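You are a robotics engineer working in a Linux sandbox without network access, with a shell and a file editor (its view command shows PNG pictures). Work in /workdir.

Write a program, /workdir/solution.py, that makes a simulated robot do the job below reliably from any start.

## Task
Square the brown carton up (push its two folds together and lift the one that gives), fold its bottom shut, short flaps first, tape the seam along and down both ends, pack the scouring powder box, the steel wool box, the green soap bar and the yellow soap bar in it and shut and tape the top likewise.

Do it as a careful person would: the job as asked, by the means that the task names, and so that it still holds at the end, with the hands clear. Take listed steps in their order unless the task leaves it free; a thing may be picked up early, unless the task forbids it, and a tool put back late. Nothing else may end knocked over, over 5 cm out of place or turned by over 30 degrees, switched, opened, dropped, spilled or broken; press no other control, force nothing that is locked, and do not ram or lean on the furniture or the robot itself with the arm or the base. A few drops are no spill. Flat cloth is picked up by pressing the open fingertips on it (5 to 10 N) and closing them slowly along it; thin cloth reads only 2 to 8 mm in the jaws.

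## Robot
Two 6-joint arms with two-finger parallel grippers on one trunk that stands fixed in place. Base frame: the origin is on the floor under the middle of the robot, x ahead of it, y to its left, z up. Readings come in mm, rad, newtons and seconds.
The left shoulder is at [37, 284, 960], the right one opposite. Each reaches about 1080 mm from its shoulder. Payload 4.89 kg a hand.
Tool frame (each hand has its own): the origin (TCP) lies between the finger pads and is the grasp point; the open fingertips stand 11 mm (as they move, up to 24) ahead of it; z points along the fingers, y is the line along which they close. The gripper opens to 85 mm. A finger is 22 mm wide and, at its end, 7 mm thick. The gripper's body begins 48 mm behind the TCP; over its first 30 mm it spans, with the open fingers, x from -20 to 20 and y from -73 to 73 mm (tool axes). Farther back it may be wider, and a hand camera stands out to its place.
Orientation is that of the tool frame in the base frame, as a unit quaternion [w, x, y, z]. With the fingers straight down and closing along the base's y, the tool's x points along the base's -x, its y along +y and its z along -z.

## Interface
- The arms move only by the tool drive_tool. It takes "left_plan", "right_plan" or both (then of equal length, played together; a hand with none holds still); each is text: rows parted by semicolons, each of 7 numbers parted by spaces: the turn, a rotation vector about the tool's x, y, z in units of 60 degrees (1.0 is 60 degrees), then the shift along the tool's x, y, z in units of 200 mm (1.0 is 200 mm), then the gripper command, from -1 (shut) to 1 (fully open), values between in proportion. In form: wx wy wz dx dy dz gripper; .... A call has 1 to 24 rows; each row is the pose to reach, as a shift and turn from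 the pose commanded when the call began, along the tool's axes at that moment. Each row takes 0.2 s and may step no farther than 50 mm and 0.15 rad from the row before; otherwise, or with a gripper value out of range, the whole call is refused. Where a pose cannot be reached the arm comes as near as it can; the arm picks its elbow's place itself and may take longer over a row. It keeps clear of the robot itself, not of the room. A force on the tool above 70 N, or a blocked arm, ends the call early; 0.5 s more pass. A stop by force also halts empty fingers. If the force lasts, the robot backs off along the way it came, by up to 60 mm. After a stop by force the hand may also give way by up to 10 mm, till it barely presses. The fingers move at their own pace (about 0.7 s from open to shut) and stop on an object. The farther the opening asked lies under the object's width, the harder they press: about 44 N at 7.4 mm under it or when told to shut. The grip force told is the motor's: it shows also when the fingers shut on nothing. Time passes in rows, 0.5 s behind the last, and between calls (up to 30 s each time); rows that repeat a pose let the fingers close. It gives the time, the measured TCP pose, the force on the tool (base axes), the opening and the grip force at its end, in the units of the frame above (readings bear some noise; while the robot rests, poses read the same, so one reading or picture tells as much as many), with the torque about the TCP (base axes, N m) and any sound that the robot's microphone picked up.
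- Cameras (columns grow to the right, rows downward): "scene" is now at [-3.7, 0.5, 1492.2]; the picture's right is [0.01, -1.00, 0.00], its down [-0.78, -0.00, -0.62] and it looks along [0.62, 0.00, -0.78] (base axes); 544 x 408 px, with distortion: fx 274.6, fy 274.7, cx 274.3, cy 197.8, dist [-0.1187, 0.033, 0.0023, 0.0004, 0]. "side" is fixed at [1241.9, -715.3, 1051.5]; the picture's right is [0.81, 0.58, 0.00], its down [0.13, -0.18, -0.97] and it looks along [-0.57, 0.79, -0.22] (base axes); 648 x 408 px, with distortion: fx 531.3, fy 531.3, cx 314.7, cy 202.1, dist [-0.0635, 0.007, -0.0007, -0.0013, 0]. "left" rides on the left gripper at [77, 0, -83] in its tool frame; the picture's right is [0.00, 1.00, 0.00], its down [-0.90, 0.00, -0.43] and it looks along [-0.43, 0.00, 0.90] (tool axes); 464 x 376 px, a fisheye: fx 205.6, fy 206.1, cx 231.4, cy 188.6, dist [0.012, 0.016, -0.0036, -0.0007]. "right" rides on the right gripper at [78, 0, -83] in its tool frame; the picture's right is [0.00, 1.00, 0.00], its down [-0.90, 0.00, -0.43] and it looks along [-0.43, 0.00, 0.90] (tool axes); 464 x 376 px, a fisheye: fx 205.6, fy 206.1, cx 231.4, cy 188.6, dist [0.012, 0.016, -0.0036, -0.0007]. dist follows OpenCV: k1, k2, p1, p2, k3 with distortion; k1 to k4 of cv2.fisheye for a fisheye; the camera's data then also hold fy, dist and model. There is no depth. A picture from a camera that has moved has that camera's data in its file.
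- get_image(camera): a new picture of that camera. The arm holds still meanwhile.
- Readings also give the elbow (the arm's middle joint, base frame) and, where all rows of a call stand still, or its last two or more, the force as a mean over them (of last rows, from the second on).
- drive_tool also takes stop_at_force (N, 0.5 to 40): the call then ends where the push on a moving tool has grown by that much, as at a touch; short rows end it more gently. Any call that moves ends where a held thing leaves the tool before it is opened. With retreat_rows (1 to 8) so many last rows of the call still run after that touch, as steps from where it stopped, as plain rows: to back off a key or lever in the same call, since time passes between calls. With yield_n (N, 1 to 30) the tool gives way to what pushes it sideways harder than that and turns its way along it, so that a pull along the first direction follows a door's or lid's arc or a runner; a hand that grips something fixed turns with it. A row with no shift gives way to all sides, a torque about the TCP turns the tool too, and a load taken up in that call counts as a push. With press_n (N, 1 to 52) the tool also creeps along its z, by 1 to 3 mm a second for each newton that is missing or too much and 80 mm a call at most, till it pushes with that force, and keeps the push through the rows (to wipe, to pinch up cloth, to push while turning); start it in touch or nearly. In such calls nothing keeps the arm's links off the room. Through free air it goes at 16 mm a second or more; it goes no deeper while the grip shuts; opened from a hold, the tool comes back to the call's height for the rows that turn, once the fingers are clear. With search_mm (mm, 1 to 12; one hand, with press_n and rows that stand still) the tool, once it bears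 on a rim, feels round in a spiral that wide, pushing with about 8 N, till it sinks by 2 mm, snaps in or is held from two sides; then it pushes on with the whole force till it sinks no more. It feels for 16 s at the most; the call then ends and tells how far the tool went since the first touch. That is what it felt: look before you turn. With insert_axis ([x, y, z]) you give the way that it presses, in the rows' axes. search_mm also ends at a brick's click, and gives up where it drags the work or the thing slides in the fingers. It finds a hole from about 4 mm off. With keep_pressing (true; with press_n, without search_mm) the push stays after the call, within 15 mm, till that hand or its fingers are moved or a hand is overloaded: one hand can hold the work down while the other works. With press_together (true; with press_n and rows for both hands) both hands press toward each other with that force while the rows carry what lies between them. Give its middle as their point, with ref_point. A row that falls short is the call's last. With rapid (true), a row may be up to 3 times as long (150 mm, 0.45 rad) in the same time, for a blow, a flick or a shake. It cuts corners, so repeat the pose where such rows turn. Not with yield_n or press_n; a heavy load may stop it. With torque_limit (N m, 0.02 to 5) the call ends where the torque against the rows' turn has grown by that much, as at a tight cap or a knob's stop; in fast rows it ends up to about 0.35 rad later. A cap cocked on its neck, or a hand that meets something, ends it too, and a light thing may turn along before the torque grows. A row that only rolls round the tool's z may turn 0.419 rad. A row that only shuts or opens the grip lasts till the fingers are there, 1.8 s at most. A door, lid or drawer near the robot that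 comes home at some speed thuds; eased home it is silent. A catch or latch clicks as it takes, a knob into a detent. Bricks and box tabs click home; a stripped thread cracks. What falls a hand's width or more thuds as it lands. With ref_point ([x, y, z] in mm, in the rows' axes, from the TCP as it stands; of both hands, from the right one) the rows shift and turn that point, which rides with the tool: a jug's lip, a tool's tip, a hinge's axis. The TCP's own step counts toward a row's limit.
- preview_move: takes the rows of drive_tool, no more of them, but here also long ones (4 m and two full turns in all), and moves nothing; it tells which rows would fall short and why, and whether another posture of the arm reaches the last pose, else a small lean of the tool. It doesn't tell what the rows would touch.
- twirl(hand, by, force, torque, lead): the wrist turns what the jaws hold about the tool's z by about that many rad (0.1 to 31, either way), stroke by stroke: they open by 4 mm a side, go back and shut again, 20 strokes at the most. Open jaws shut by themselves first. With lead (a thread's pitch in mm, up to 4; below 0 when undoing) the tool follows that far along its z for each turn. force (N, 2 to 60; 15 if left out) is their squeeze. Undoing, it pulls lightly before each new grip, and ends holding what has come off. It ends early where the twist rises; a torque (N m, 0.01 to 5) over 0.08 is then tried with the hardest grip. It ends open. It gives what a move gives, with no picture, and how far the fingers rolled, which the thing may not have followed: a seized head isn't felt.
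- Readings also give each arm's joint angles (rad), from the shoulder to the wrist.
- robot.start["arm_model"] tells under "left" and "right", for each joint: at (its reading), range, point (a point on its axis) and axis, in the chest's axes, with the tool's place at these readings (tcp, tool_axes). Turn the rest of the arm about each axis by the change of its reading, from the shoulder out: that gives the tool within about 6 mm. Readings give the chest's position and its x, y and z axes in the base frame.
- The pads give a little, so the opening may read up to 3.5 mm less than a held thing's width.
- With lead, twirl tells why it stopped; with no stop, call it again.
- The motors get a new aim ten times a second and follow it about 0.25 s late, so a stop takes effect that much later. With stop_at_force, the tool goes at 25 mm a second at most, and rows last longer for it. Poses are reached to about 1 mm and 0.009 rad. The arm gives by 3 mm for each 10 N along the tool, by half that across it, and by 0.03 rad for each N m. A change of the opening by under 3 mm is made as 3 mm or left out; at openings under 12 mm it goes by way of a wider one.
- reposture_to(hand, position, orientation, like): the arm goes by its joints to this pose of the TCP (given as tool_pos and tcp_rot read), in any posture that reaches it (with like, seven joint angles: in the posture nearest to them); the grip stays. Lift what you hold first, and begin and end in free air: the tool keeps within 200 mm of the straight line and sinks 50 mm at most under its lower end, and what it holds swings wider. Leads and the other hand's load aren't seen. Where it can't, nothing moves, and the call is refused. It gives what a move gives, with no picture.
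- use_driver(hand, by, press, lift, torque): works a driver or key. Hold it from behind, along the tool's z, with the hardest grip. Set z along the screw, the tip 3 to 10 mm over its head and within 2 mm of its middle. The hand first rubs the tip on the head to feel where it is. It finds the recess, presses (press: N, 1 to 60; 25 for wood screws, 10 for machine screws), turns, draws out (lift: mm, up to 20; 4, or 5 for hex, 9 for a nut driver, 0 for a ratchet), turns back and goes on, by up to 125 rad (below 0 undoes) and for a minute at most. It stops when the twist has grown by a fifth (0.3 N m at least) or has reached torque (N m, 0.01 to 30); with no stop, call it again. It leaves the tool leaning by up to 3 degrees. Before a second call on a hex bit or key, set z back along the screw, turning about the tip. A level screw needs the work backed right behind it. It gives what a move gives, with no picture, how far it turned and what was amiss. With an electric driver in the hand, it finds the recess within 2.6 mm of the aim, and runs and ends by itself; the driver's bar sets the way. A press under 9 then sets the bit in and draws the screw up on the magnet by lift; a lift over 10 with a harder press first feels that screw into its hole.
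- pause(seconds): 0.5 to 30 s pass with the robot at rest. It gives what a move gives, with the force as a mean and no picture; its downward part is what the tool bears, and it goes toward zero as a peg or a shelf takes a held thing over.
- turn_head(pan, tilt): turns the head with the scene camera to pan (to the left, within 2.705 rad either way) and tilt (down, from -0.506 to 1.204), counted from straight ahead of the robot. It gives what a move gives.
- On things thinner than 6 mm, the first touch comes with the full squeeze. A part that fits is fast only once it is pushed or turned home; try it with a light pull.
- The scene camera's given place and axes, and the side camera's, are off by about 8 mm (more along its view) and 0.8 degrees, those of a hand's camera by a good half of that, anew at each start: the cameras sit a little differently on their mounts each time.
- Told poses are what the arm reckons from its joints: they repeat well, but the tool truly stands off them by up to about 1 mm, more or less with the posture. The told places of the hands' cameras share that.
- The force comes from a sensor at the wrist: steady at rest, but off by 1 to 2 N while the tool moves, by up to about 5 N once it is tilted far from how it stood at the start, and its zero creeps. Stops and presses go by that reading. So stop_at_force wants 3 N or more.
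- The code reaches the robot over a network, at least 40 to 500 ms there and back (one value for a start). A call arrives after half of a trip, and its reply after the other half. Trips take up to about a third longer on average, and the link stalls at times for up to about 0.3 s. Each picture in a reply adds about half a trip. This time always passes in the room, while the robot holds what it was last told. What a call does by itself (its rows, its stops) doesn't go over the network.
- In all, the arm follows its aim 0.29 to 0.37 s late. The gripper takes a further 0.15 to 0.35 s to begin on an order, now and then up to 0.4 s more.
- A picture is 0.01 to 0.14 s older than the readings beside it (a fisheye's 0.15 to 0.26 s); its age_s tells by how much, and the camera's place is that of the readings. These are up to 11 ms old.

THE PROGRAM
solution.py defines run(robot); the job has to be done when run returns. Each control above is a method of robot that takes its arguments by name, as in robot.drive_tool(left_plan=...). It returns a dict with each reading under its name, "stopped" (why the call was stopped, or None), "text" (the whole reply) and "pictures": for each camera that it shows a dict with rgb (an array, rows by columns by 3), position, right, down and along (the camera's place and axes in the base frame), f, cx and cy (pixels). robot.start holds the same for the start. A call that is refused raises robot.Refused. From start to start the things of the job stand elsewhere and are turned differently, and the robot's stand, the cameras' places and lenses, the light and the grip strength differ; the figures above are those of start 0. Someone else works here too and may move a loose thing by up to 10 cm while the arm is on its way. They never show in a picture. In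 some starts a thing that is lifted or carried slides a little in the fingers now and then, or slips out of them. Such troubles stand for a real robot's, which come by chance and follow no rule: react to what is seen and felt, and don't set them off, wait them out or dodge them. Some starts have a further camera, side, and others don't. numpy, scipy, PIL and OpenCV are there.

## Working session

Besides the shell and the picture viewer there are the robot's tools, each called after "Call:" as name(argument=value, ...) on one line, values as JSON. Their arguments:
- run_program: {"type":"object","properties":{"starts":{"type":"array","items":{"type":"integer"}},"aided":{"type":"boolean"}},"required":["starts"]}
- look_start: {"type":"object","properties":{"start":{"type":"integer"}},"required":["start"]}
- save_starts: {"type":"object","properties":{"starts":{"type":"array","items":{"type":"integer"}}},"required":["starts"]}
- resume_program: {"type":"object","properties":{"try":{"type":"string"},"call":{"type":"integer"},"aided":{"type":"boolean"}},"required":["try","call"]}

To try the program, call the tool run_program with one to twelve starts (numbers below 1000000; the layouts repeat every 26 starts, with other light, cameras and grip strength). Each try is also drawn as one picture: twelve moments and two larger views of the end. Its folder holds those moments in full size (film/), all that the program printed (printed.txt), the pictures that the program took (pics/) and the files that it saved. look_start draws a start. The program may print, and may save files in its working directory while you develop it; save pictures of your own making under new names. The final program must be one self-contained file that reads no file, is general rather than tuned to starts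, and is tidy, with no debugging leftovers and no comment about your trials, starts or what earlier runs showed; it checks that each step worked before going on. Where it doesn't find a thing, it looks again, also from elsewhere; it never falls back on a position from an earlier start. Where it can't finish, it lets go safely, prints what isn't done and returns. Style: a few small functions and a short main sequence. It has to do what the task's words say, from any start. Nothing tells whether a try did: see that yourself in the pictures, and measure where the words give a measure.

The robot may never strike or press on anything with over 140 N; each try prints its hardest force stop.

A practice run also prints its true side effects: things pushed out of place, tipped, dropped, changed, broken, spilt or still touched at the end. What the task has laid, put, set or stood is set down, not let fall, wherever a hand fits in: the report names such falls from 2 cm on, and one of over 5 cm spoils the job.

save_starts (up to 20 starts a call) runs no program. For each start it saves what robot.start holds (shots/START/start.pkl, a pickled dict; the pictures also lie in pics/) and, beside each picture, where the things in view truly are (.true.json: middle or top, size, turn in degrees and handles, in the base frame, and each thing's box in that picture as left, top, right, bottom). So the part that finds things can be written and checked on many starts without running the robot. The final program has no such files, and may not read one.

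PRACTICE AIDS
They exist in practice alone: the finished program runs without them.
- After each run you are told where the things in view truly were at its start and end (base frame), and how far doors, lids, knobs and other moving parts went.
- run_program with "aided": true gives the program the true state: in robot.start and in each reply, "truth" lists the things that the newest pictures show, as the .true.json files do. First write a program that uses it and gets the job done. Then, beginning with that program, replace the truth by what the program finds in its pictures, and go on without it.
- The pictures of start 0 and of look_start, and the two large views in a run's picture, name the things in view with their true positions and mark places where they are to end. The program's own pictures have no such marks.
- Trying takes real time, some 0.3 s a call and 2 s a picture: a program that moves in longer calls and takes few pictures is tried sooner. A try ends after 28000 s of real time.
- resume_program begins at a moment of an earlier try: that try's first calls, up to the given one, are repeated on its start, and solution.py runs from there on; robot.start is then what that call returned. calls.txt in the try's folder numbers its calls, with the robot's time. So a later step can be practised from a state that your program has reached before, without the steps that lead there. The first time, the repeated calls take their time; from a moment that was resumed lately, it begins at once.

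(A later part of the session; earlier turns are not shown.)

```bash
cd /workdir && cat src/f_poses.py src/g_plan.py
```

```text
# ---------------------------------------------------------------- how the hands stand in each step
#
# A stance is a tool pose with an opening. A beat holds the stances of the hands at one moment.
# Squaring is told in the frame of fold A: the folds A, B and C lie at x = 0, 220 and 370.
# Folding and taping are told in the frame of the rim: between the long flaps' creases, x along the seam.

GRASP = shift(-42, -19, 29) @ turn(Y, -30) @ pose((0, 0, 0), -Z, X)
GUN_LOAD = np.c_[at(inv(GRASP), [(36, 7, 29), (120, -40, 29), (-90, -19, 29), (-135, -19, 29)]), [58, 40, 22, 22]]


def leaning(toward, angle):
    """Where the fingers point when the hand leans toward a side."""
    return -Z * cosd(angle) - toward * sind(angle)


def tips_on(place, normal, z, x, opening):
    """The stance in which both fingertips just touch a surface."""
    T = pose(place, z, x)
    return shift(11 * abs(T[:3, 0] @ normal) * normal) @ T @ shift(0, 0, -ahead(opening)), opening


def pressing(place, toward, lean, opening):
    return tips_on(place, Z, leaning(toward, lean), toward, opening)


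def behind_fold(lean, off=0):
    return pose((-3 - off, 0, 1.5 + 22 * sind(lean)), leaning(-X, lean), -X) @ shift(11, 0, -ahead(40)), 40


def against_fold(x, z, lean=0):
    return pose((x, 0, z), leaning(-X, lean), X) @ shift(11, 0, 10 - ahead(40)), 40


def lifting_fold(angle, ease=0):
    """Follows fold C when the end wall has risen by an angle, pushing it toward fold A."""
    fold = np.array([220 + 150 * cosd(angle), 150 * sind(angle)])
    x, z = fold + unit(fold) * (ease + np.interp(angle, [7, 12, 20, 40, 90], [-19, -13, -8, -3, 3]))
    return against_fold(x, z + np.interp(angle, [30, 90], [4.5, -0.5]), np.degrees(np.arctan2(*fold[::-1])) - 3)


def pushing_wall(angle):
    reach, drop = (150, 15) if angle < 90 else (135, 0)
    return against_fold(220 + reach * cosd(angle) + 4 * sind(angle), 14 + reach * sind(angle) - drop - min(0, 4 * cosd(angle)))


def pinning_flap():
    return pressing((110, -106, 4), -Y, 42, 40)


def on_flap(outward, angle, reach):
    """A point of the outer face of the flap on one side, and that face's normal."""
    crease = outward * (112, 77, 0) - 4 * abs(outward[0]) * Z
    normal = outward * cosd(angle) + Z * sind(angle)
    return crease + reach * (Z * cosd(angle) - outward * sind(angle)) + 2 * normal, normal


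def folding(outward, angle, reach, opening):
    return tips_on(*on_flap(outward, angle, reach), leaning(outward, 35), outward, opening)


def hooking_flap(angle):
    """The open hand stands over the far short flap and folds it with the inside of one finger."""
    place = on_flap(X, angle, 43)[0] - 22 * Y
    return pose(place, leaning(X, np.interp(angle, [0, 60], [10, 0])), -Y) @ shift(0, 42.5, -ahead(85)), 85


def spanning_flaps(z=-2):
    return pressing((0, -22, z), -Y, 0, 85)


def pinching_flap(angle):
    return turn(X, angle, (0, 77, 0)) @ pose((-97, 77, 55), leaning(-X, 55), -X), 40


def straddling_seam(z=2):
    return pressing((-65, 0, z), -X, 20, 75)


def beside_seam(z=2):
    return pressing((0, 52, z), Y, 40, 60)


def rolling(x, z, pitch):
    """The gun stands over the seam with its roller's axis at x, z and its head pitched down."""
    return pose((x, 0, z), -Y, (cosd(pitch), 0, -sind(pitch))) @ shift(-ROLLER) @ GRASP, 0


def hugging(normal, aside, swing, cone):
    """Both fingertips on a wall, in the carton's own frame; the hand lies on a cone round the wall's normal."""
    z = -normal * cosd(cone) + (Z * cosd(swing) + np.cross(normal, Z) * sind(swing)) * sind(cone)
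    return tips_on(normal * OUTSIDE + aside * abs(np.cross(normal, Z)), normal, z, normal, 40)


HUGS = {tuple(normal): np.array([[hugging(normal, aside, swing, cone)[0] for swing in range(0, 360, 12)
                                  for cone in (35, 48, 60, 68)] for aside in (-35, 0, 35)])
        for normal in (X, -X, Y, -Y)}
FLAT_TOUCHES = [pressing((220, 0, 13), toward, lean, 85) for toward in (X, -X) for lean in (0, 15, 30)]
GUN_TOUCHES = [pressing(HUB + out * toward, toward, lean, opening) for out, opening in ((10, 55), (25, 44), (36, 30))
               for toward in (at(turn(Z, angle), X) for angle in range(40, 200, 10)) for lean in (30, 40, 48, 55)]
SQUARING = ([{L: behind_fold(0), R: against_fold(385, 12)}, {L: behind_fold(15), R: lifting_fold(72)}]
            + [{L: pinning_flap(), R: pushing_wall(angle)} for angle in (20, 80, 135)])
FOLDING = ([{L: folding(-X, angle, 43, 30), R: hooking_flap(angle)} for angle in (-25, 90)]
           + [{L: stance, R: spanning_flaps()} for stance in (pinching_flap(0), pinching_flap(55), folding(Y, 10, 55, 60))]
           + [{L: folding(Y, 90, 55, 60), R: stance} for stance in (spanning_flaps(100), folding(-Y, -25, 55, 40))]
           + [{L: straddling_seam(60), R: folding(-Y, 90, 55, 40)}])
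TAPING = ([{L: straddling_seam(), R: rolling(*place)} for place in ((140, -67, 93), (126, 20, 93), (60, 12, 90))]
          + [{L: beside_seam(), R: rolling(*place)} for place in ((0, 12, 75), (-132, 3, 30), (-122, -67, 25), (-170, -40, 54))])


# ---------------------------------------------------------------- choosing places and holds


def levels(rows, z):
    """Level frames at a height for rows of x, y and yaw."""
    return np.array([level(x, y, z, yaw) for x, y, yaw in rows])


def least(margins):
    """A soft minimum, so that the second tightest margin counts too."""
    return -12 * np.logaddexp.reduce(np.array(margins) / -12)


def ease(bot, side, poses, opening, without=(), load=()):
    """The spare reach and room, in mm, for an array of tool poses. Only the fingers may come down to table and tray."""
    joints, margin = joints_for(side, poses)
    near = margin > -30
    centres, radii = body(side, joints[near], opening, load)
    margin[near] = least([margin[near], clearance((centres, radii), bot.obstacles('table', 'tray', *without)),
                          clearance((centres[:, 8:], radii[8:]), bot.solids['table'] + bot.solids['tray'])])
    return margin


def ease_along(bot, side, poses, opening, without=()):
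    """The same for ways of the tool; the first axis of poses runs along them."""
    jerk = abs(np.diff(joints_for(side, poses)[0], axis=0)).max((0, -1))
    return np.minimum(ease(bot, side, poses, opening, without).min(0), 200 * (1.4 - jerk))


def beat_margins(bot, frames, beats, without=()):
    margins = []
    for beat in beats:
        stances = [(side, frames @ T, opening, GUN_LOAD if opening == 0 else ()) for side, (T, opening) in beat.items()]
        margins += [ease(bot, side, poses, opening, without, load) for side, poses, opening, load in stances]
        margins.append(separation(*(body(side, joints_for(side, poses)[0], opening, load)
                                    for side, poses, opening, load in stances)) + 10)
    return margins


def stand_margins(bot, frames, faces, footing, without):
    """How far a thing's faces keep from other things, and how far its footing lies within the table."""
    def placed(frames, points):
        return points @ np.swapaxes(frames[:, :3, :3], 1, 2) + frames[:, None, :3, 3]

    edges = edge_points(faces, [6] * sum(map(len, faces)))[0]
    feet = placed(inv(bot.frame('table')) @ frames, footing)
    return [clearance((placed(frames, edges), 0), bot.obstacles('table', *without)),
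            (np.divide(TABLE, 2) - abs(feet))[..., :2].min((1, 2))]


def best_place(bot, margins, guess):
    """The level frame near a guess that leaves the widest margins."""
    row = np.array([*guess[:2, 3], yaw_of(guess)])
    _, best = search(lambda rows: least(margins(levels(rows, bot.table))) - norm((rows - row) * (1, 1, 3), axis=1) / 40,
                     row, (60, 60, 25), 8)
    return levels([best], bot.table)[0]


def squaring_place(bot):
    def margins(frames):
        outline = [plate((0, -127, 4), 370 * X, 254 * Y), plate((-25, -30, 4), 432 * X, 60 * Y)]
        return (beat_margins(bot, frames, SQUARING, ['flat carton'])
                + stand_margins(bot, frames, outline, plate((0, -115, 0), 200 * X, 180 * Y), ['flat carton']))

    return best_place(bot, margins, bot.frame('flat carton'))


def working_place(bot, rim):
    """Where the carton can be shut and taped, its rim being at a height."""
    def margins(frames):
        return (beat_margins(bot, frames @ shift(rim * Z), FOLDING + TAPING, ['carton', 'gun'])
                + stand_margins(bot, frames, [rectangle(228, 158, 4)], rectangle(228, 158), ['carton']))

    return best_place(bot, margins, level(*bot.frame('carton')[:3, 3], -25))


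def best_touch(bot, name, way, touches):
    """The hand and the stance with which a thing can be slid along a way; a wide stance steers it best."""
    poses, openings = map(np.array, zip(*touches))
    margins = np.array([ease_along(bot, side, np.array(way)[:, None] @ poses, 60, [name]) for side in (L, R)])
    side, touch = divmod(np.argmax(np.minimum(margins, 12) + margins / 50 + openings / 5), len(touches))
    return (L, R)[side], touches[touch]


def gun_place(bot):
    """Where the right hand can take the gun up: where it lies, or else a place that it can be slid to."""
    def grasp_margins(frames):
        return [ease(bot, R, frames @ shift(up * Z) @ GRASP, 50, ['gun']) for up in (0, 40)]

    def margins(frames):
        room, footing = stand_margins(bot, frames, block(*COVERS['gun'][0]) + HANDLE, rectangle(160, 60), ['gun'])
        return [*grasp_margins(frames), ease(bot, side, frames @ touch, opening, ['gun']), room - 25, footing]

    start = bot.frame('gun')
    side, (touch, opening) = best_touch(bot, 'gun', [start, start], GUN_TOUCHES)
    return start if np.min(grasp_margins(start[None])) > 8 else best_place(bot, margins, start)


def carry_way(start, goal, extent, table, steps):
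    return [rested(between(start, goal, share), extent, table + 10) for share in np.linspace(0, 1, steps)]


def hug_margins(bot, side, wall, frames, extent, judge):
    """How well an arm takes each hug of a wall, with its hand's body clear of the carton."""
    hugs, hand = HUGS[tuple(wall)], hand_spheres(40)[8:]
    own = clearance((hand[:, :3] @ np.swapaxes(hugs[..., :3, :3], 2, 3) + hugs[..., None, :3, 3], hand[:, 3]),
                    [(np.eye(4), *extent)])
    return np.minimum(judge(bot, side, np.array(frames)[:, None, None] @ hugs, 40, ['carton']), own + 15)


def best_hug(bot, start, goal, extent):
    """The best way for both hands to carry the carton between them: its margin and each hand's wall and pose."""
    way, options = np.array(carry_way(start, goal, extent, bot.table, 5)), [(-1000, None)]
    passage = stand_margins(bot, way[1:-1], block(*extent), np.eye(3), ['carton'])[0].min()
    for normal in (X, -X, Y, -Y):
        if (abs(way[:, 2, :3] @ normal) < 0.3).all() and (way[:, 1, :3] @ normal > 0).all():
            walls = {L: normal, R: -normal}
            margins = {side: hug_margins(bot, side, wall, [start @ shift(25 * wall), *way, goal @ shift(25 * wall)],
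                                         extent, ease_along) for side, wall in walls.items()}
            options += [(min(passage, *(margins[side][i].max() for side in walls)),
                         {side: (wall, HUGS[tuple(wall)][i, margins[side][i].argmax()]) for side, wall in walls.items()})
                        for i in range(3)]
    return max(options, key=lambda option: option[0])


def likely_carries(bot, stops, extent):
    """For each pair of resting frames, the margin of the best hug that suits both."""
    table = np.full((len(stops),) * 2, -1000.0)
    for normal in (X, -X, Y, -Y):
        apt = np.flatnonzero((abs(stops[:, 2, :3] @ normal) < 0.3) & (stops[:, 1, :3] @ normal > 0.2))
        hands = [hug_margins(bot, side, wall, stops[apt] @ shift(15 * wall), extent, ease)
                 for side, wall in ((L, normal), (R, -normal))]
        for i, left, right in zip(apt, *hands):
            shared = np.minimum(np.minimum(left, hands[0]).max(2), np.minimum(right, hands[1]).max(2))
            table[i, apt] = np.maximum(table[i, apt], shared.max(1))
    return np.where(np.einsum('aij,bij->ab', stops[:, :3, :3], stops[:, :3, :3]) > 0.5, table, -1000)


def carry_plan(bot, start, goal, extent):
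    """The frames in which to set the carton down on its way to the goal, that one included."""
    sides = [turn(X, angle) for angle in (0, 90, 180, 270)] + [turn(Y, angle) for angle in (90, 270)]
    rows = np.random.default_rng(0).normal([*(start + goal)[:2, 3] / 2, 0], (50, 50, 360), (900, 3))
    stops = np.array([rested(T @ sides[i % 6], extent, bot.table) for i, T in enumerate(levels(rows, 0))])
    free = np.min(stand_margins(bot, stops, block(*extent), np.vstack(block(*SHUT_BOX)), ['carton']), 0) > 15
    stops = np.array([start, goal, goal @ turn(Z, 180), *stops[free]])
    margins, tried = likely_carries(bot, stops, extent), set()
    while True:
        widths, paths, plans = margins[0], [[0, i] for i in range(len(stops))], []
        for carries in range(1, 5):
            plans += [(min(widths[end], 20) - 5 * carries, paths[end]) for end in (1, 2)]
            onward = np.minimum(widths[:, None], margins)
            widths, paths = onward.max(0), [paths[a] + [b] for b, a in enumerate(onward.argmax(0))]
        path = max(plans)[1]
        untried = set(zip(path, path[1:])) - tried
        if not untried:
            return list(stops[path[1:]])
        for a, b in untried:
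            margins[a, b] = min(margins[a, b], best_hug(bot, stops[a], stops[b], extent)[0])
        tried |= untried
```

```bash
cd /workdir && cat src/h_look.py src/i_square.py src/z_main.py; cat mk.py dev/main.py dev/dbg.py
```

```text
# ---------------------------------------------------------------- looking

FINDERS = {'tray': (find_tray, 0.4), 'flat carton': (find_flat_carton, 0.45), 'gun': (find_gun, 0.5),
           **{name: (functools.partial(find_good, name), 0.4) for name in GOODS}}


def aim_camera(bot, side, target, distance, swing):
    """Takes a hand to where its camera looks down at a target, swung round by an angle from its shoulder's side."""
    home = unit((SHOULDER * MIRROR[side] - target) * (1, 1, 0))
    options = np.array(list(itertools.product(range(-60, 61, 20), range(-5, 56, 10), (0, 60, 120))))
    sights = [(leaning(at(turn(Z, swing + round_by), home), lean), distance + more) for round_by, lean, more in options]
    poses = np.array([pose(target - far * sight, sight, home) @ turn(Y, 13) @ shift(-HAND_CAMERA) for sight, far in sights])
    joints, slack = joints_for(side, poses)
    margins = np.minimum(np.minimum(slack, bot.room(side, joints)), 45)
    bot.travel(side, poses[np.argmax(margins - abs(options - (0, 30, 0)) @ (0.1, 0.2, 0.1))],
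               None if side in bot.loads else 85)
    bot.idle.add(side)


def views(bot, sides, target, distance):
    """Gives pictures of a target by the hands' cameras, each time from elsewhere."""
    for swing in (0, 35, -35):
        for side in sides:
            aim_camera(bot, side, target, distance + 2 * abs(swing), swing)
        yield [bot.look(side) for side in sides]


def middle(bot, name):
    frame, low, high = bot.solids[name][0]
    return at(frame, np.add(low, high) / 2)


def nearer_hand(place):
    return L if place[1] > 0 else R


def locate(bot, names, distance):
    """Finds things anew, round the places where they were last."""
    target = middle(bot, names[0])
    for pictures in views(bot, [nearer_hand(target)], target, distance):
        found = {name: FINDERS[name][0](pictures, bot.table, middle(bot, name), 200) for name in names}
        for name, (score, frame) in found.items():
            if score > FINDERS[name][1]:
                bot.note(name, frame)
        names = [name for name in names if bot.frame(name) is not found[name][1]]
        if not names:
            return
    raise Trouble(f'the {names[0]} is not to be seen')


def locate_carton(bot, corner=90, doubt=2):
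    """Finds the erected carton anew; gives the angle at its fold A, for which a guess and a doubt are given."""
    guess, *extent = bot.solids['carton'][0]
    for pictures in views(bot, (L, R), middle(bot, 'carton'), 400):
        score, frame, found = max((find_carton(pictures, bot.table, guess, extent, corner, (wide, doubt))
                                   for wide in (8, 45)), key=lambda result: result[0])
        if score > 0.35:
            bot.note('carton', frame, [extent])
            return found
    raise Trouble('the carton is not to be seen')


def feel_table(bot):
    """The height of the table, felt at a bare place."""
    places = at(bot.frame('table'), list(itertools.product(range(-560, 300, 30), range(-360, 130, 30), [0])))
    poses = np.array([pressing(place, -X, 15, 20)[0] for place in places])
    margins = np.array([np.minimum(ease(bot, side, poses, 20), clearance((places[:, None], 0), bot.obstacles('table')))
                        for side in (L, R)])
    hand, best = divmod(margins.argmax(), len(places))
    side = (L, R)[hand]
    bot.travel(side, shift(40 * Z) @ poses[best], 20)
    if not bot.move({side: shift(-40 * Z) @ poses[best]}, stop_at_force=4):
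        raise Trouble('the table is not to be felt')
    height = bot.table + bot.aim[side][2, 3] - poses[best, 2, 3]
    bot.rise(side)
    bot.park(side)
    return height


def map_table(bot, pictures):
    table = find_table(pictures, bot.table)[1]
    leaflet = find_leaflet(pictures, table)[1]
    if table[:3, 1] @ leaflet[:3, 1] < 0:
        table = table @ turn(Z, 180)
    bot.note('back of the table', bot.note('table', table))
    bot.note('leaflet', leaflet @ turn(X, -25))
    for name, (find, _) in FINDERS.items():
        near = (middle(bot, 'tray'), 150) if name in GOODS else (table[:3, 3], 600)
        bot.note(name, find(pictures[:1] if name == 'gun' else pictures, bot.table, *near)[1])


def survey(bot):
    bot.move({side: shift((1090 - bot.aim[side][2, 3]) * Z) @ bot.aim[side] for side in (L, R)})
    bot.move(PARKED)
    bot.robot.turn_head(pan=0, tilt=0.8)
    for side in (L, R):
        sights = [(Picture(bot.robot.start['pictures'][side]), tool_pose(bot.robot.start, side)), (bot.look(side), bot.tool(side))]
        bot.corrections[side] = max((camera_correction(*sight) for sight in sights), key=lambda result: result[0])[1]
    pictures = [bot.look(camera) for camera in ('scene', L, R)]
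    map_table(bot, pictures)
    bot.table = feel_table(bot)
    map_table(bot, pictures)


# ---------------------------------------------------------------- sliding things, squaring and turning the carton


def take_stances(bot, frame, beat, back=0, up=0):
    """Takes the hands of a beat through free air to their stances, drawn back along the fingers or raised."""
    for side, (T, opening) in beat.items():
        bot.travel(side, shift(up * Z) @ frame @ T @ shift(-back * Z), opening)


def play(bot, frame, beats, **options):
    """Takes the hands through beats that are told in a frame."""
    return bot.move({side: [frame @ beat[side][0] for beat in beats] for side in beats[0]}, **options)


def press_down(bot, side, within, depth):
    """Lowers a hand till it touches, and then by a depth more."""
    if not bot.move({side: shift(-within * Z) @ bot.aim[side]}, stop_at_force=4):
        raise Trouble(f'the {side} hand found nothing to press on')
    bot.move({side: shift(-depth * Z) @ bot.aim[side]})


def slide(bot, name, goal, touches, distance):
    """Slides a thing over the table to a goal under two fingertips, and finds it anew."""
    way = [between(bot.frame(name), goal, share) for share in np.linspace(0, 1, 5)]
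    side, (touch, opening) = best_touch(bot, name, way, touches)
    take_stances(bot, way[0], {side: (touch, opening)}, up=15)
    press_down(bot, side, 35, 5)
    depth = shift((bot.aim[side] - way[0] @ touch)[2, 3] * Z)
    bot.move({side: [depth @ frame @ touch for frame in way]}, pace=15)
    bot.rise(side, 20)
    locate(bot, [name], distance)


def lay_carton_ready(bot):
    locate(bot, ['tray', *GOODS], 330)
    locate(bot, ['flat carton'], 400)
    goal = squaring_place(bot)
    for _ in range(3):
        if max(np.divide(gap(bot.frame('flat carton'), goal), (10, 3))) > 1:
            slide(bot, 'flat carton', goal, FLAT_TOUCHES, 400)


def bring_gun_in_reach(bot):
    locate(bot, ['gun'], 300)
    goal = gun_place(bot)
    if gap(bot.frame('gun'), goal)[0] > 10:
        slide(bot, 'gun', goal, GUN_TOUCHES, 300)


def open_carton(bot):
    """Pushes the two folds together and lifts the one that gives."""
    frame = bot.frame('flat carton')
    start = {L: behind_fold(0, 5), R: against_fold(382, 11.5)}
    take_stances(bot, frame, start, up=30)
    play(bot, frame, [start], pace=15)
    play(bot, frame, [{L: behind_fold(0)}])
    if not play(bot, frame, [{R: against_fold(350, 11.5)}], stop_at_force=5):
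        raise Trouble('the fingers missed the folds')
    felt = frame @ shift(((inv(frame) @ bot.aim[R])[0, 3] - 381) * X)
    play(bot, felt, [{R: against_fold(370 - push, z)} for push, z in ((6, 12), (12, 23), (25, 23))], pace=3, hold=2)
    play(bot, frame, [{L: behind_fold(np.interp(angle, [35, 75], [0, 15])), R: (inv(frame) @ felt @ lifting_fold(angle)[0], 40)}
                      for angle in (12, 16, 20, 25, 30, 40, 50, 60, 68, 75)], pace=20)
    play(bot, felt, [{R: lifting_fold(angle, ease)} for angle, ease in ((75, 10), (55, 30), (30, 35))], pace=30)
    bot.back_off(L, R)
    del bot.solids['flat carton']
    bot.note('carton', frame @ shift(180, 0, 79) @ LYING, [TUBE])


def square_carton(bot):
    """Pins a flap and leans the walls well past upright, till they stay square."""
    corner = locate_carton(bot, 25, 10)
    for _ in range(3):
        frame = shift((bot.table - bot.frame('carton')[2, 3]) * Z) @ bot.frame('carton') @ inv(LYING)
        frame = frame @ shift((-110 - 77 * cosd(corner)) * X)
        take_stances(bot, frame, {L: pinning_flap()}, back=40, up=8)
        take_stances(bot, frame @ shift(20 * X), {R: pushing_wall(corner)})
        play(bot, shift(8 * Z) @ frame, [{L: pinning_flap()}])
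        press_down(bot, L, 20, 6)
        for start in (corner, 85) if corner < 80 else (corner,):
            play(bot, frame, [{R: pushing_wall(angle)} for angle in np.linspace(start, 137, 15)], hold=1)
            play(bot, frame, [{R: pushing_wall(angle)} for angle in np.linspace(130, 72, 7)])
        bot.back_off(L, R)
        bot.note('carton', frame @ shift(110, 0, 79) @ LYING, [TUBE])
        corner = locate_carton(bot, 88, 5)
        if corner > 86:
            return
    raise Trouble('the carton does not stay square')


def carry_carton(bot, goal):
    """Takes the carton between the fingertips of both hands and sets it down in another frame."""
    def hands(frames, out):
        return {side: [frame @ shift(out * wall) @ T for frame in frames] for side, (wall, T) in hugs.items()}

    start, *extent = bot.solids['carton'][0]
    margin, hugs = best_hug(bot, start, goal, extent)
    if margin < -10:
        raise Trouble('the hands cannot take the carton between them')
    for side, (T,) in hands([start], 25).items():
        bot.travel(side, T, 40)
    bot.move(hands([start], -2.5), pace=6, hold=2)
    bot.move(hands(carry_way(start, goal, extent, bot.table, 10), -2.5), pace=20)
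    bot.move(hands([goal], -2.5), pace=4, hold=1)
    bot.move(hands([goal], 25), pace=8)
    bot.note('carton', goal, [extent])


def stand_carton(bot, attitude, rim):
    """Brings the carton to where it can be shut and taped, turned as given, its rim at a height."""
    extent = bot.solids['carton'][0][1:]
    goal = rested(working_place(bot, rim) @ attitude, extent, bot.table)
    for stop in carry_plan(bot, bot.frame('carton'), goal, extent):
        carry_carton(bot, stop)
        locate_carton(bot)
        if max(np.divide(gap(bot.frame('carton'), stop), (20, 8))) > 1:
            raise Trouble('the carton did not come to stand where it was set')


# ---------------------------------------------------------------- the job

STEPS = [('look round', survey),
         ('lay the flat carton ready', lay_carton_ready),
         ('draw the tape gun nearer', bring_gun_in_reach),
         ('open the carton', open_carton),
         ('square the carton up', square_carton),
         ('turn its bottom up', stand_carton, UPSIDE_DOWN, 177),
         ('bring the tape gun in reach', bring_gun_in_reach),
         ]


def run(robot):
    bot = Bot(robot)
    for name, step, *arguments in STEPS:
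        step(bot, *arguments)
#!/usr/bin/env python3
# usage: mk.py [-v] [last] [run first]
import sys,glob,base64,pickle,py_compile
a=[x for x in sys.argv[1:] if x!='-v']; last=int(a[0]) if a else 99; st=''; first=0
if len(a)>1:
    d=sorted(glob.glob(f'/workdir/runs/{a[1]}*'))[0]; first=int(a[2]); b=open(f'{d}/state_{first}.pkl','rb').read(); st=base64.b64encode(b).decode(); print('resume',d.split('/')[-1],'call',pickle.loads(b)['calls'])
s=''.join(open(f).read() for f in sorted(glob.glob('/workdir/src/*.py'))+['/workdir/dev/dbg.py','/workdir/dev/main.py'])
open('/workdir/solution.py','w').write(s+f'FIRST,LAST,STATE={first},{last},{st!r}\nVERBOSE[0]={"-v" in sys.argv}\n'); py_compile.compile('/workdir/solution.py',doraise=True)
import base64, traceback
class NP(pickle.Pickler): pass
def xy(F): return '(%.0f %.0f %.1f)' % (F[0, 3], F[1, 3], yaw_of(F))
def true_carton():
    g = lambda n: TRUTH.get('brown carton' + n)
    f, b, l, r = (g(n) for n in ('', ' back wall', ' left wall', ' right wall'))
    cs = [np.add(p['centre'], q['centre']) / 2 for p, q in ((f, b), (l, r)) if p and q]
    return np.mean(cs, 0) if cs else None, (l or r or {}).get('now')
def angles():
    return ' '.join('%s=%.0f' % (''.join(w[:2] for w in n.split()[2:4]), t['now']) for n, t in sorted(TRUTH.items()) if 'now' in t and abs(t['now']) > 2 and 'flap' in n)
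def log(*a, loud=False):
    msg = ' '.join(map(str, a)); SPY[0].log.write(msg + '\n'); SPY[0].log.flush()
    if loud or VERBOSE[0]: _print(msg)
SPY = [None]
def wrap_finder(name, f):
    def g(*a):
        sc, F = f(*a); e = ''
        t = TRUTH.get({'tray': 'blue tray', 'gun': 'red tape gun', 'flat carton': 'brown carton'}.get(name, name))
        if t:
            D = inv(level(*t['centre'], t['yaw']) @ shift(-110 * (name == 'flat carton'), 0, 0)) @ F
            e = 'e(%.0f %.0f %.1f)' % (D[0, 3], D[1, 3], (yaw_of(D) + 45) % 90 - 45)
        log('   find', name, '%.2f' % sc, xy(F), e); return sc, F
    return g
for _n in FINDERS: FINDERS[_n] = (wrap_finder(_n, FINDERS[_n][0]),) + FINDERS[_n][1:]
_fc = find_carton
def find_carton(*a):
    r = _fc(*a); c, an = true_carton()
    pickle.dump(([(p.data, p.eye) for p in a[0]], a[1:], r, dict(TRUTH)), open('carton_%03d.pkl' % SPY[0].n, 'wb'))
    log('   carton %.2f' % r[0], r[1][:3, 3], 'corner %.1f' % r[2], an, 'e', None if c is None else r[1][:3, 3] - c, angles()); return r
def run(robot):
    bot = Bot(Spy(robot)); SPY[0] = bot.robot
    if STATE: bot.__dict__.update(pickle.loads(base64.b64decode(STATE))); bot.robot.n = bot.calls
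    for k, (name, step, *arguments) in enumerate(STEPS):
        if k < FIRST: continue
        bot.calls = bot.robot.n
        pickle.dump({a: b for a, b in bot.__dict__.items() if a not in ('robot', 'reply')}, open('state_%d.pkl' % k, 'wb'))
        log('STEP', k, name, 'call', bot.calls, 't=%.0f' % bot.reply['time'])
        if k > LAST: return
        try: PERFORM(bot, step, *arguments)
        except Trouble as t:
            log('FAILED step', k, name, 'call', bot.robot.n, t, traceback.format_exc().splitlines()[-5].strip()[:100], loud=True); return
    log('ALL DONE t=%.0f' % bot.reply['time'], loud=True)
    bot.calls = bot.robot.n
    pickle.dump({a: b for a, b in bot.__dict__.items() if a not in ('robot', 'reply')}, open('state_%d.pkl' % len(STEPS), 'wb'))
PERFORM = globals().get('perform') or (lambda bot, step, *a: step(bot, *a))
# ---- development aids (not part of the final program)
import pickle, time
np.set_printoptions(precision=1, suppress=True, linewidth=200)
TRUTH = {}
VERBOSE = [True]
class Spy:
    def __init__(self, robot):
        self.r = robot; self.start = robot.start; self.Refused = robot.Refused; self.n = 0; self.log = open('log.txt', 'w'); self.note(robot.start)
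    def note(self, r):
        if 'pictures' not in r or not r['pictures']: TRUTH.clear()
        for t in r.get('truth') or []: TRUTH[t['name']] = t
    def __getattr__(self, name):
        def call(**k):
            r = getattr(self.r, name)(**k); self.n += 1; self.note(r)
            if name == 'get_image':
                pickle.dump({a: b for a, b in r.items()}, open('look_%03d_%s.pkl' % (self.n, k['camera']), 'wb'))
                self.log.write('#%d look %s\n' % (self.n, k['camera']))
            if name == 'drive_tool':
                msg = '#%d t=%.0f' % (self.n, r['time'])
                for s in ('left', 'right'):
                    if s + '_plan' in k or np.linalg.norm(r[s + '_wrist_force']) > 5:
                        msg += ' | %s%s %s F%s w%.0f' % (s[0], k.get(s + '_plan', '').count(';') + 1 if s + '_plan' in k else '-', np.round(r[s + '_tool_pos']).astype(int), np.array(r[s + '_wrist_force']), r[s + '_gripper_width'])
                st = r['stopped'] or ''
                msg += ' ' + ('touch' if 'was asked' in st else st[:90]) + ' ' + r.get('heard', '') + ''.join(' %s: %s' % (a[:25], str(b)[:150]) for a, b in r.items() if 'out of reach' in a)
                self.log.write(msg + '\n')
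                if VERBOSE[0]: _print(msg)
            self.log.flush()
            return r
        return call
_print = print
def state(bot, cams=('side',), show=('brown carton',)):
    TRUTH.clear()
    for c in cams: bot.robot.get_image(camera=c)
    out = []
    for n, t in sorted(TRUTH.items()):
        if 'now' in t and abs(t['now']) > 0.5: out.append('%s=%.0f' % (''.join(w[:2] for w in n.split()[2:4]), t['now']))
        elif n in show: out.append('%s %s y%s t%s' % (n[-10:], t['centre'], t['yaw'], t['tilt']))
    print('   STATE', ' '.join(out))
def floor(bot, z):
    bot.table = z; bot.solids['table'] = [(shift(0, 0, z), (200, -2000, -500), (2000, 2000, 0))]
def heading(az, tilt): return np.array([sind(tilt) * cosd(az), sind(tilt) * sind(az), -cosd(tilt)])
```

```bash
cd /workdir; cat dev/world.py dev/dv.py dev/show.py dev/l.sh dev/ed.py; ls; ls runs | tail -8; ls shots | head -50
```

```text
exec(open('/workdir/dev/dv.py').read())
W=pickle.load(open('/workdir/tmp/worlds.pkl','rb'))
class Fake:
    def __init__(s,i): s.start=start(i)
def world(i):
    w=dict(W[i]); T=truth(i); bot=Bot(Fake(i)); tb=w['table']; z=tb[2,3]
    if (inv(tb)@w['leaflet'])[1,1]<0: tb=tb@turn(Z,180)
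    p=at(inv(tb),w['tray'][:3,3])[:2]-(152-600,236-400)
    if norm(p)>45: tb=tb@shift(*p,0)
    w['table']=tb; bot.table=z
    for n,F in (('table',tb),('back of the table',tb),('leaflet',w['leaflet']@turn(X,-25)),('tray',w['tray']),('gun',w['gun']),('flat carton',w['flat'])): bot.note(n,F)
    g=GUNS.get(i) or ('red tape gun' in T and (*T['red tape gun']['centre'][:2],T['red tape gun']['yaw']))
    if g: bot.note('gun',level(g[0],g[1],z,yaw_of(w['gun'])+(g[2]-yaw_of(w['gun'])+45)%90-45))
    for n,(_,s) in GOODS.items():
        t=T[n]; bot.note(n,level(*t['centre'][:2],z+4,t['yaw']+90))
    return bot,w
def xy(F): return '(%4.0f %4.0f %4.0f)'%(F[0,3],F[1,3],yaw_of(F))
def names(beats,tag=''):
    out=[]
    for k,b in enumerate(beats):
        for s in b: out+=[f'{tag}{k}{s[0]}{x}' for x in('reach','obst','tab')]
        if len(b)==2: out.append(f'{tag}{k}sep')
    return out
def tight(m,nm,k=5):
    m=np.array(m)[:,0]; return ' '.join('%s=%.0f'%(nm[j],m[j]) for j in np.argsort(m)[:k])
GUNS={6:(1106,3,83),8:(1068,193,97),11:(1098,89,105),14:(1047,-74,79),15:(1090,196,112),21:(1100,-64,78),1:(1152,-357,38)}
def face(K): k=abs(K[2,:3]).argmax(); return 'uvw'[k]+'-+'[int(K[2,k]>0)]
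def desc(K): return '%s(%.0f %.0f %.0f)'%(face(K),K[0,3],K[1,3],(np.degrees(np.arctan2(*K[1::-1,0 if abs(K[2,0])<.5 else 2]))+90)%180-90)
def why(bot,s,T,o,without=(),load=(),lim=35):
    j,sl=joints_for(s,T); c,r=body(s,j,o,load); out='sl%.0f'%sl
    for n,so in bot.solids.items():
        if n in without: continue
        d=clearance((c[:,None],r[:,None]),so); d[:8]+=100*(n in('table','tray'))
        if d.min()<lim: out+=' %s:%.0f#%d'%(n[:8],d.min(),d.argmin())
    return out
def state(run,k):
    bot=Bot(Fake(0)); bot.__dict__.update(pickle.load(open(sorted(glob.glob(f'/workdir/runs/{run}*'))[0]+f'/state_{k}.pkl','rb'))); return bot
import sys,json,glob,pickle,time
sys.path.insert(0,'/workdir/dev')
from util import truth,start,loadpic,sheet,plane
for _f in sorted(glob.glob('/workdir/src/*.py')): exec(compile(open(_f).read(),_f,'exec'))
np.set_printoptions(precision=2,suppress=True,linewidth=200)
def overlay(pic,faces,scale=2,crop=True,col=(0,255,255),im=None,pad=25):
    if im is None: im=cv2.resize(np.asarray(pic.data['rgb']),None,fx=scale,fy=scale,interpolation=cv2.INTER_CUBIC)
    counts=np.concatenate([np.ceil(norm(f-np.roll(f,-1,0),axis=1)/4)+1 for f in faces]).astype(int)
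    P,_,M=edge_points(faces,counts); P=P[~hidden(P+2.5*unit(M-P),pic.eye,faces)]
    uv=pic.project(P); uv=(uv[(uv>0).all(1)]+.5)*scale-.5
    for u,v in uv: cv2.circle(im,(int(round(u)),int(round(v))),0 if scale<2 else 1,col,-1)
    if crop and len(uv):
        a=np.maximum(uv.min(0)-pad,0).astype(int); b=(uv.max(0)+pad).astype(int); im=im[a[1]:b[1],a[0]:b[0]]
    return im
def tool(r,s):
    T=shift(r[s+'_tool_pos']); T[:3,:3]=Rotation.from_quat(r[s+'_tcp_rot'],scalar_first=True).as_matrix(); return T
def fitsize(im,w,h):
    s=min(w/im.shape[1],h/im.shape[0]); return cv2.resize(im,None,fx=s,fy=s,interpolation=cv2.INTER_AREA if s<1 else cv2.INTER_CUBIC)
import sys; sys.path.insert(0,'/workdir/dev')
from util import *
# usage: show.py run cols scale sel...   sel: cam:idx (idx python index or slice)
run=sys.argv[1]
if run=='last': run=sorted(glob.glob('/workdir/runs/*'))[-1]
else: run=sorted(glob.glob(f'/workdir/runs/{run}*'))[-1]
ims=[]
for s in sys.argv[4:]:
    cam,idx=s.split(':',1); crop=None
    if '@' in idx: idx,crop=idx.split('@'); crop=list(map(int,crop.split(',')))
    fs=sorted(glob.glob(f'{run}/film/*.png')) if cam=='film' else sorted(glob.glob(f'{run}/pics/*_{cam}.png'),key=lambda f:int(f.split('/')[-1].split('_')[0]))
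    r=eval(f'fs[{idx}]'); r=r if isinstance(r,list) else [r]
    for f in r:
        im=np.array(Image.open(f).convert('RGB'))
        if crop: im=im[crop[1]:crop[3],crop[0]:crop[2]].copy()
        im=cv2.resize(im,None,fx=float(sys.argv[3]),fy=float(sys.argv[3]),interpolation=cv2.INTER_AREA if float(sys.argv[3])<1 else cv2.INTER_CUBIC)
        cv2.putText(im,f.split('/')[-1][:-4],(3,12),0,0.4,(0,255,255),1); ims.append(im)
sheet(ims,int(sys.argv[2]),'/workdir/tmp/a.png')
#!/bin/bash
# l.sh run [from-pattern] : compact log
f=$(ls -d /workdir/runs/$1* | head -1)/log.txt
awk "/${2:-.}/{p=1} p" $f | grep -v " look " | sed -e 's/  */ /g' -e 's/\[ /[/g' -e 's/stopped in row.*held thing left.*/LEFT/' | cut -c1-${3:-230}
def sub(f,a,b):
    f='/workdir/'+f; s=open(f).read(); assert s.count(a)==1,(f,a,s.count(a)); open(f,'w').write(s.replace(a,b))
__pycache__
dev
mk.py
mk.sh
pics
runs
shots
solution.py
src
start0
tmp
037_start1
037_start14
037_start20
037_start21
037_start8
038_start0
039_start0
040_start0
0
1
10
11
12
13
14
15
16
17
18
19
2
20
21
22
23
24
25
3
4
5
6
7
8
9
```

```bash
cd /workdir && ls runs/040*/ runs/040*/pics; cat solution.py | head -60
```

```text
runs/040_start0/:
calls.txt
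film
film.png
pics
printed.txt
solution.py

runs/040_start0/pics:
077_scene.json
077_scene.png
079_scene.json
079_scene.png
081_scene.json
081_scene.png
082_side.json
082_side.png
def run(robot):
    print(robot.start['text'])
    for pan, tilt in ((0.6, 0), (1.5, 0.1), (2.4, 0.2)):
        robot.turn_head(pan=pan, tilt=tilt); robot.get_image(camera='scene')
    robot.get_image(camera='side')
```

```bash
cd /workdir && python3 dev/show.py 040 2 1.3 scene:: side:0; cat runs/040*/pics/077_scene.json
```

```text
{"position": [-3.0, 56.7, 1579.9], "right": [0.5642, -0.8257, 0.0], "down": [-0.0009, -0.0006, -1.0], "along": [0.8257, 0.5642, -0.001], "f": 274.6, "cx": 274.3, "cy": 197.8, "fy": 274.7, "dist": [-0.1187, 0.033, 0.0023, 0.0004, 0], "model": "radial", "age_s": 0.047}
```

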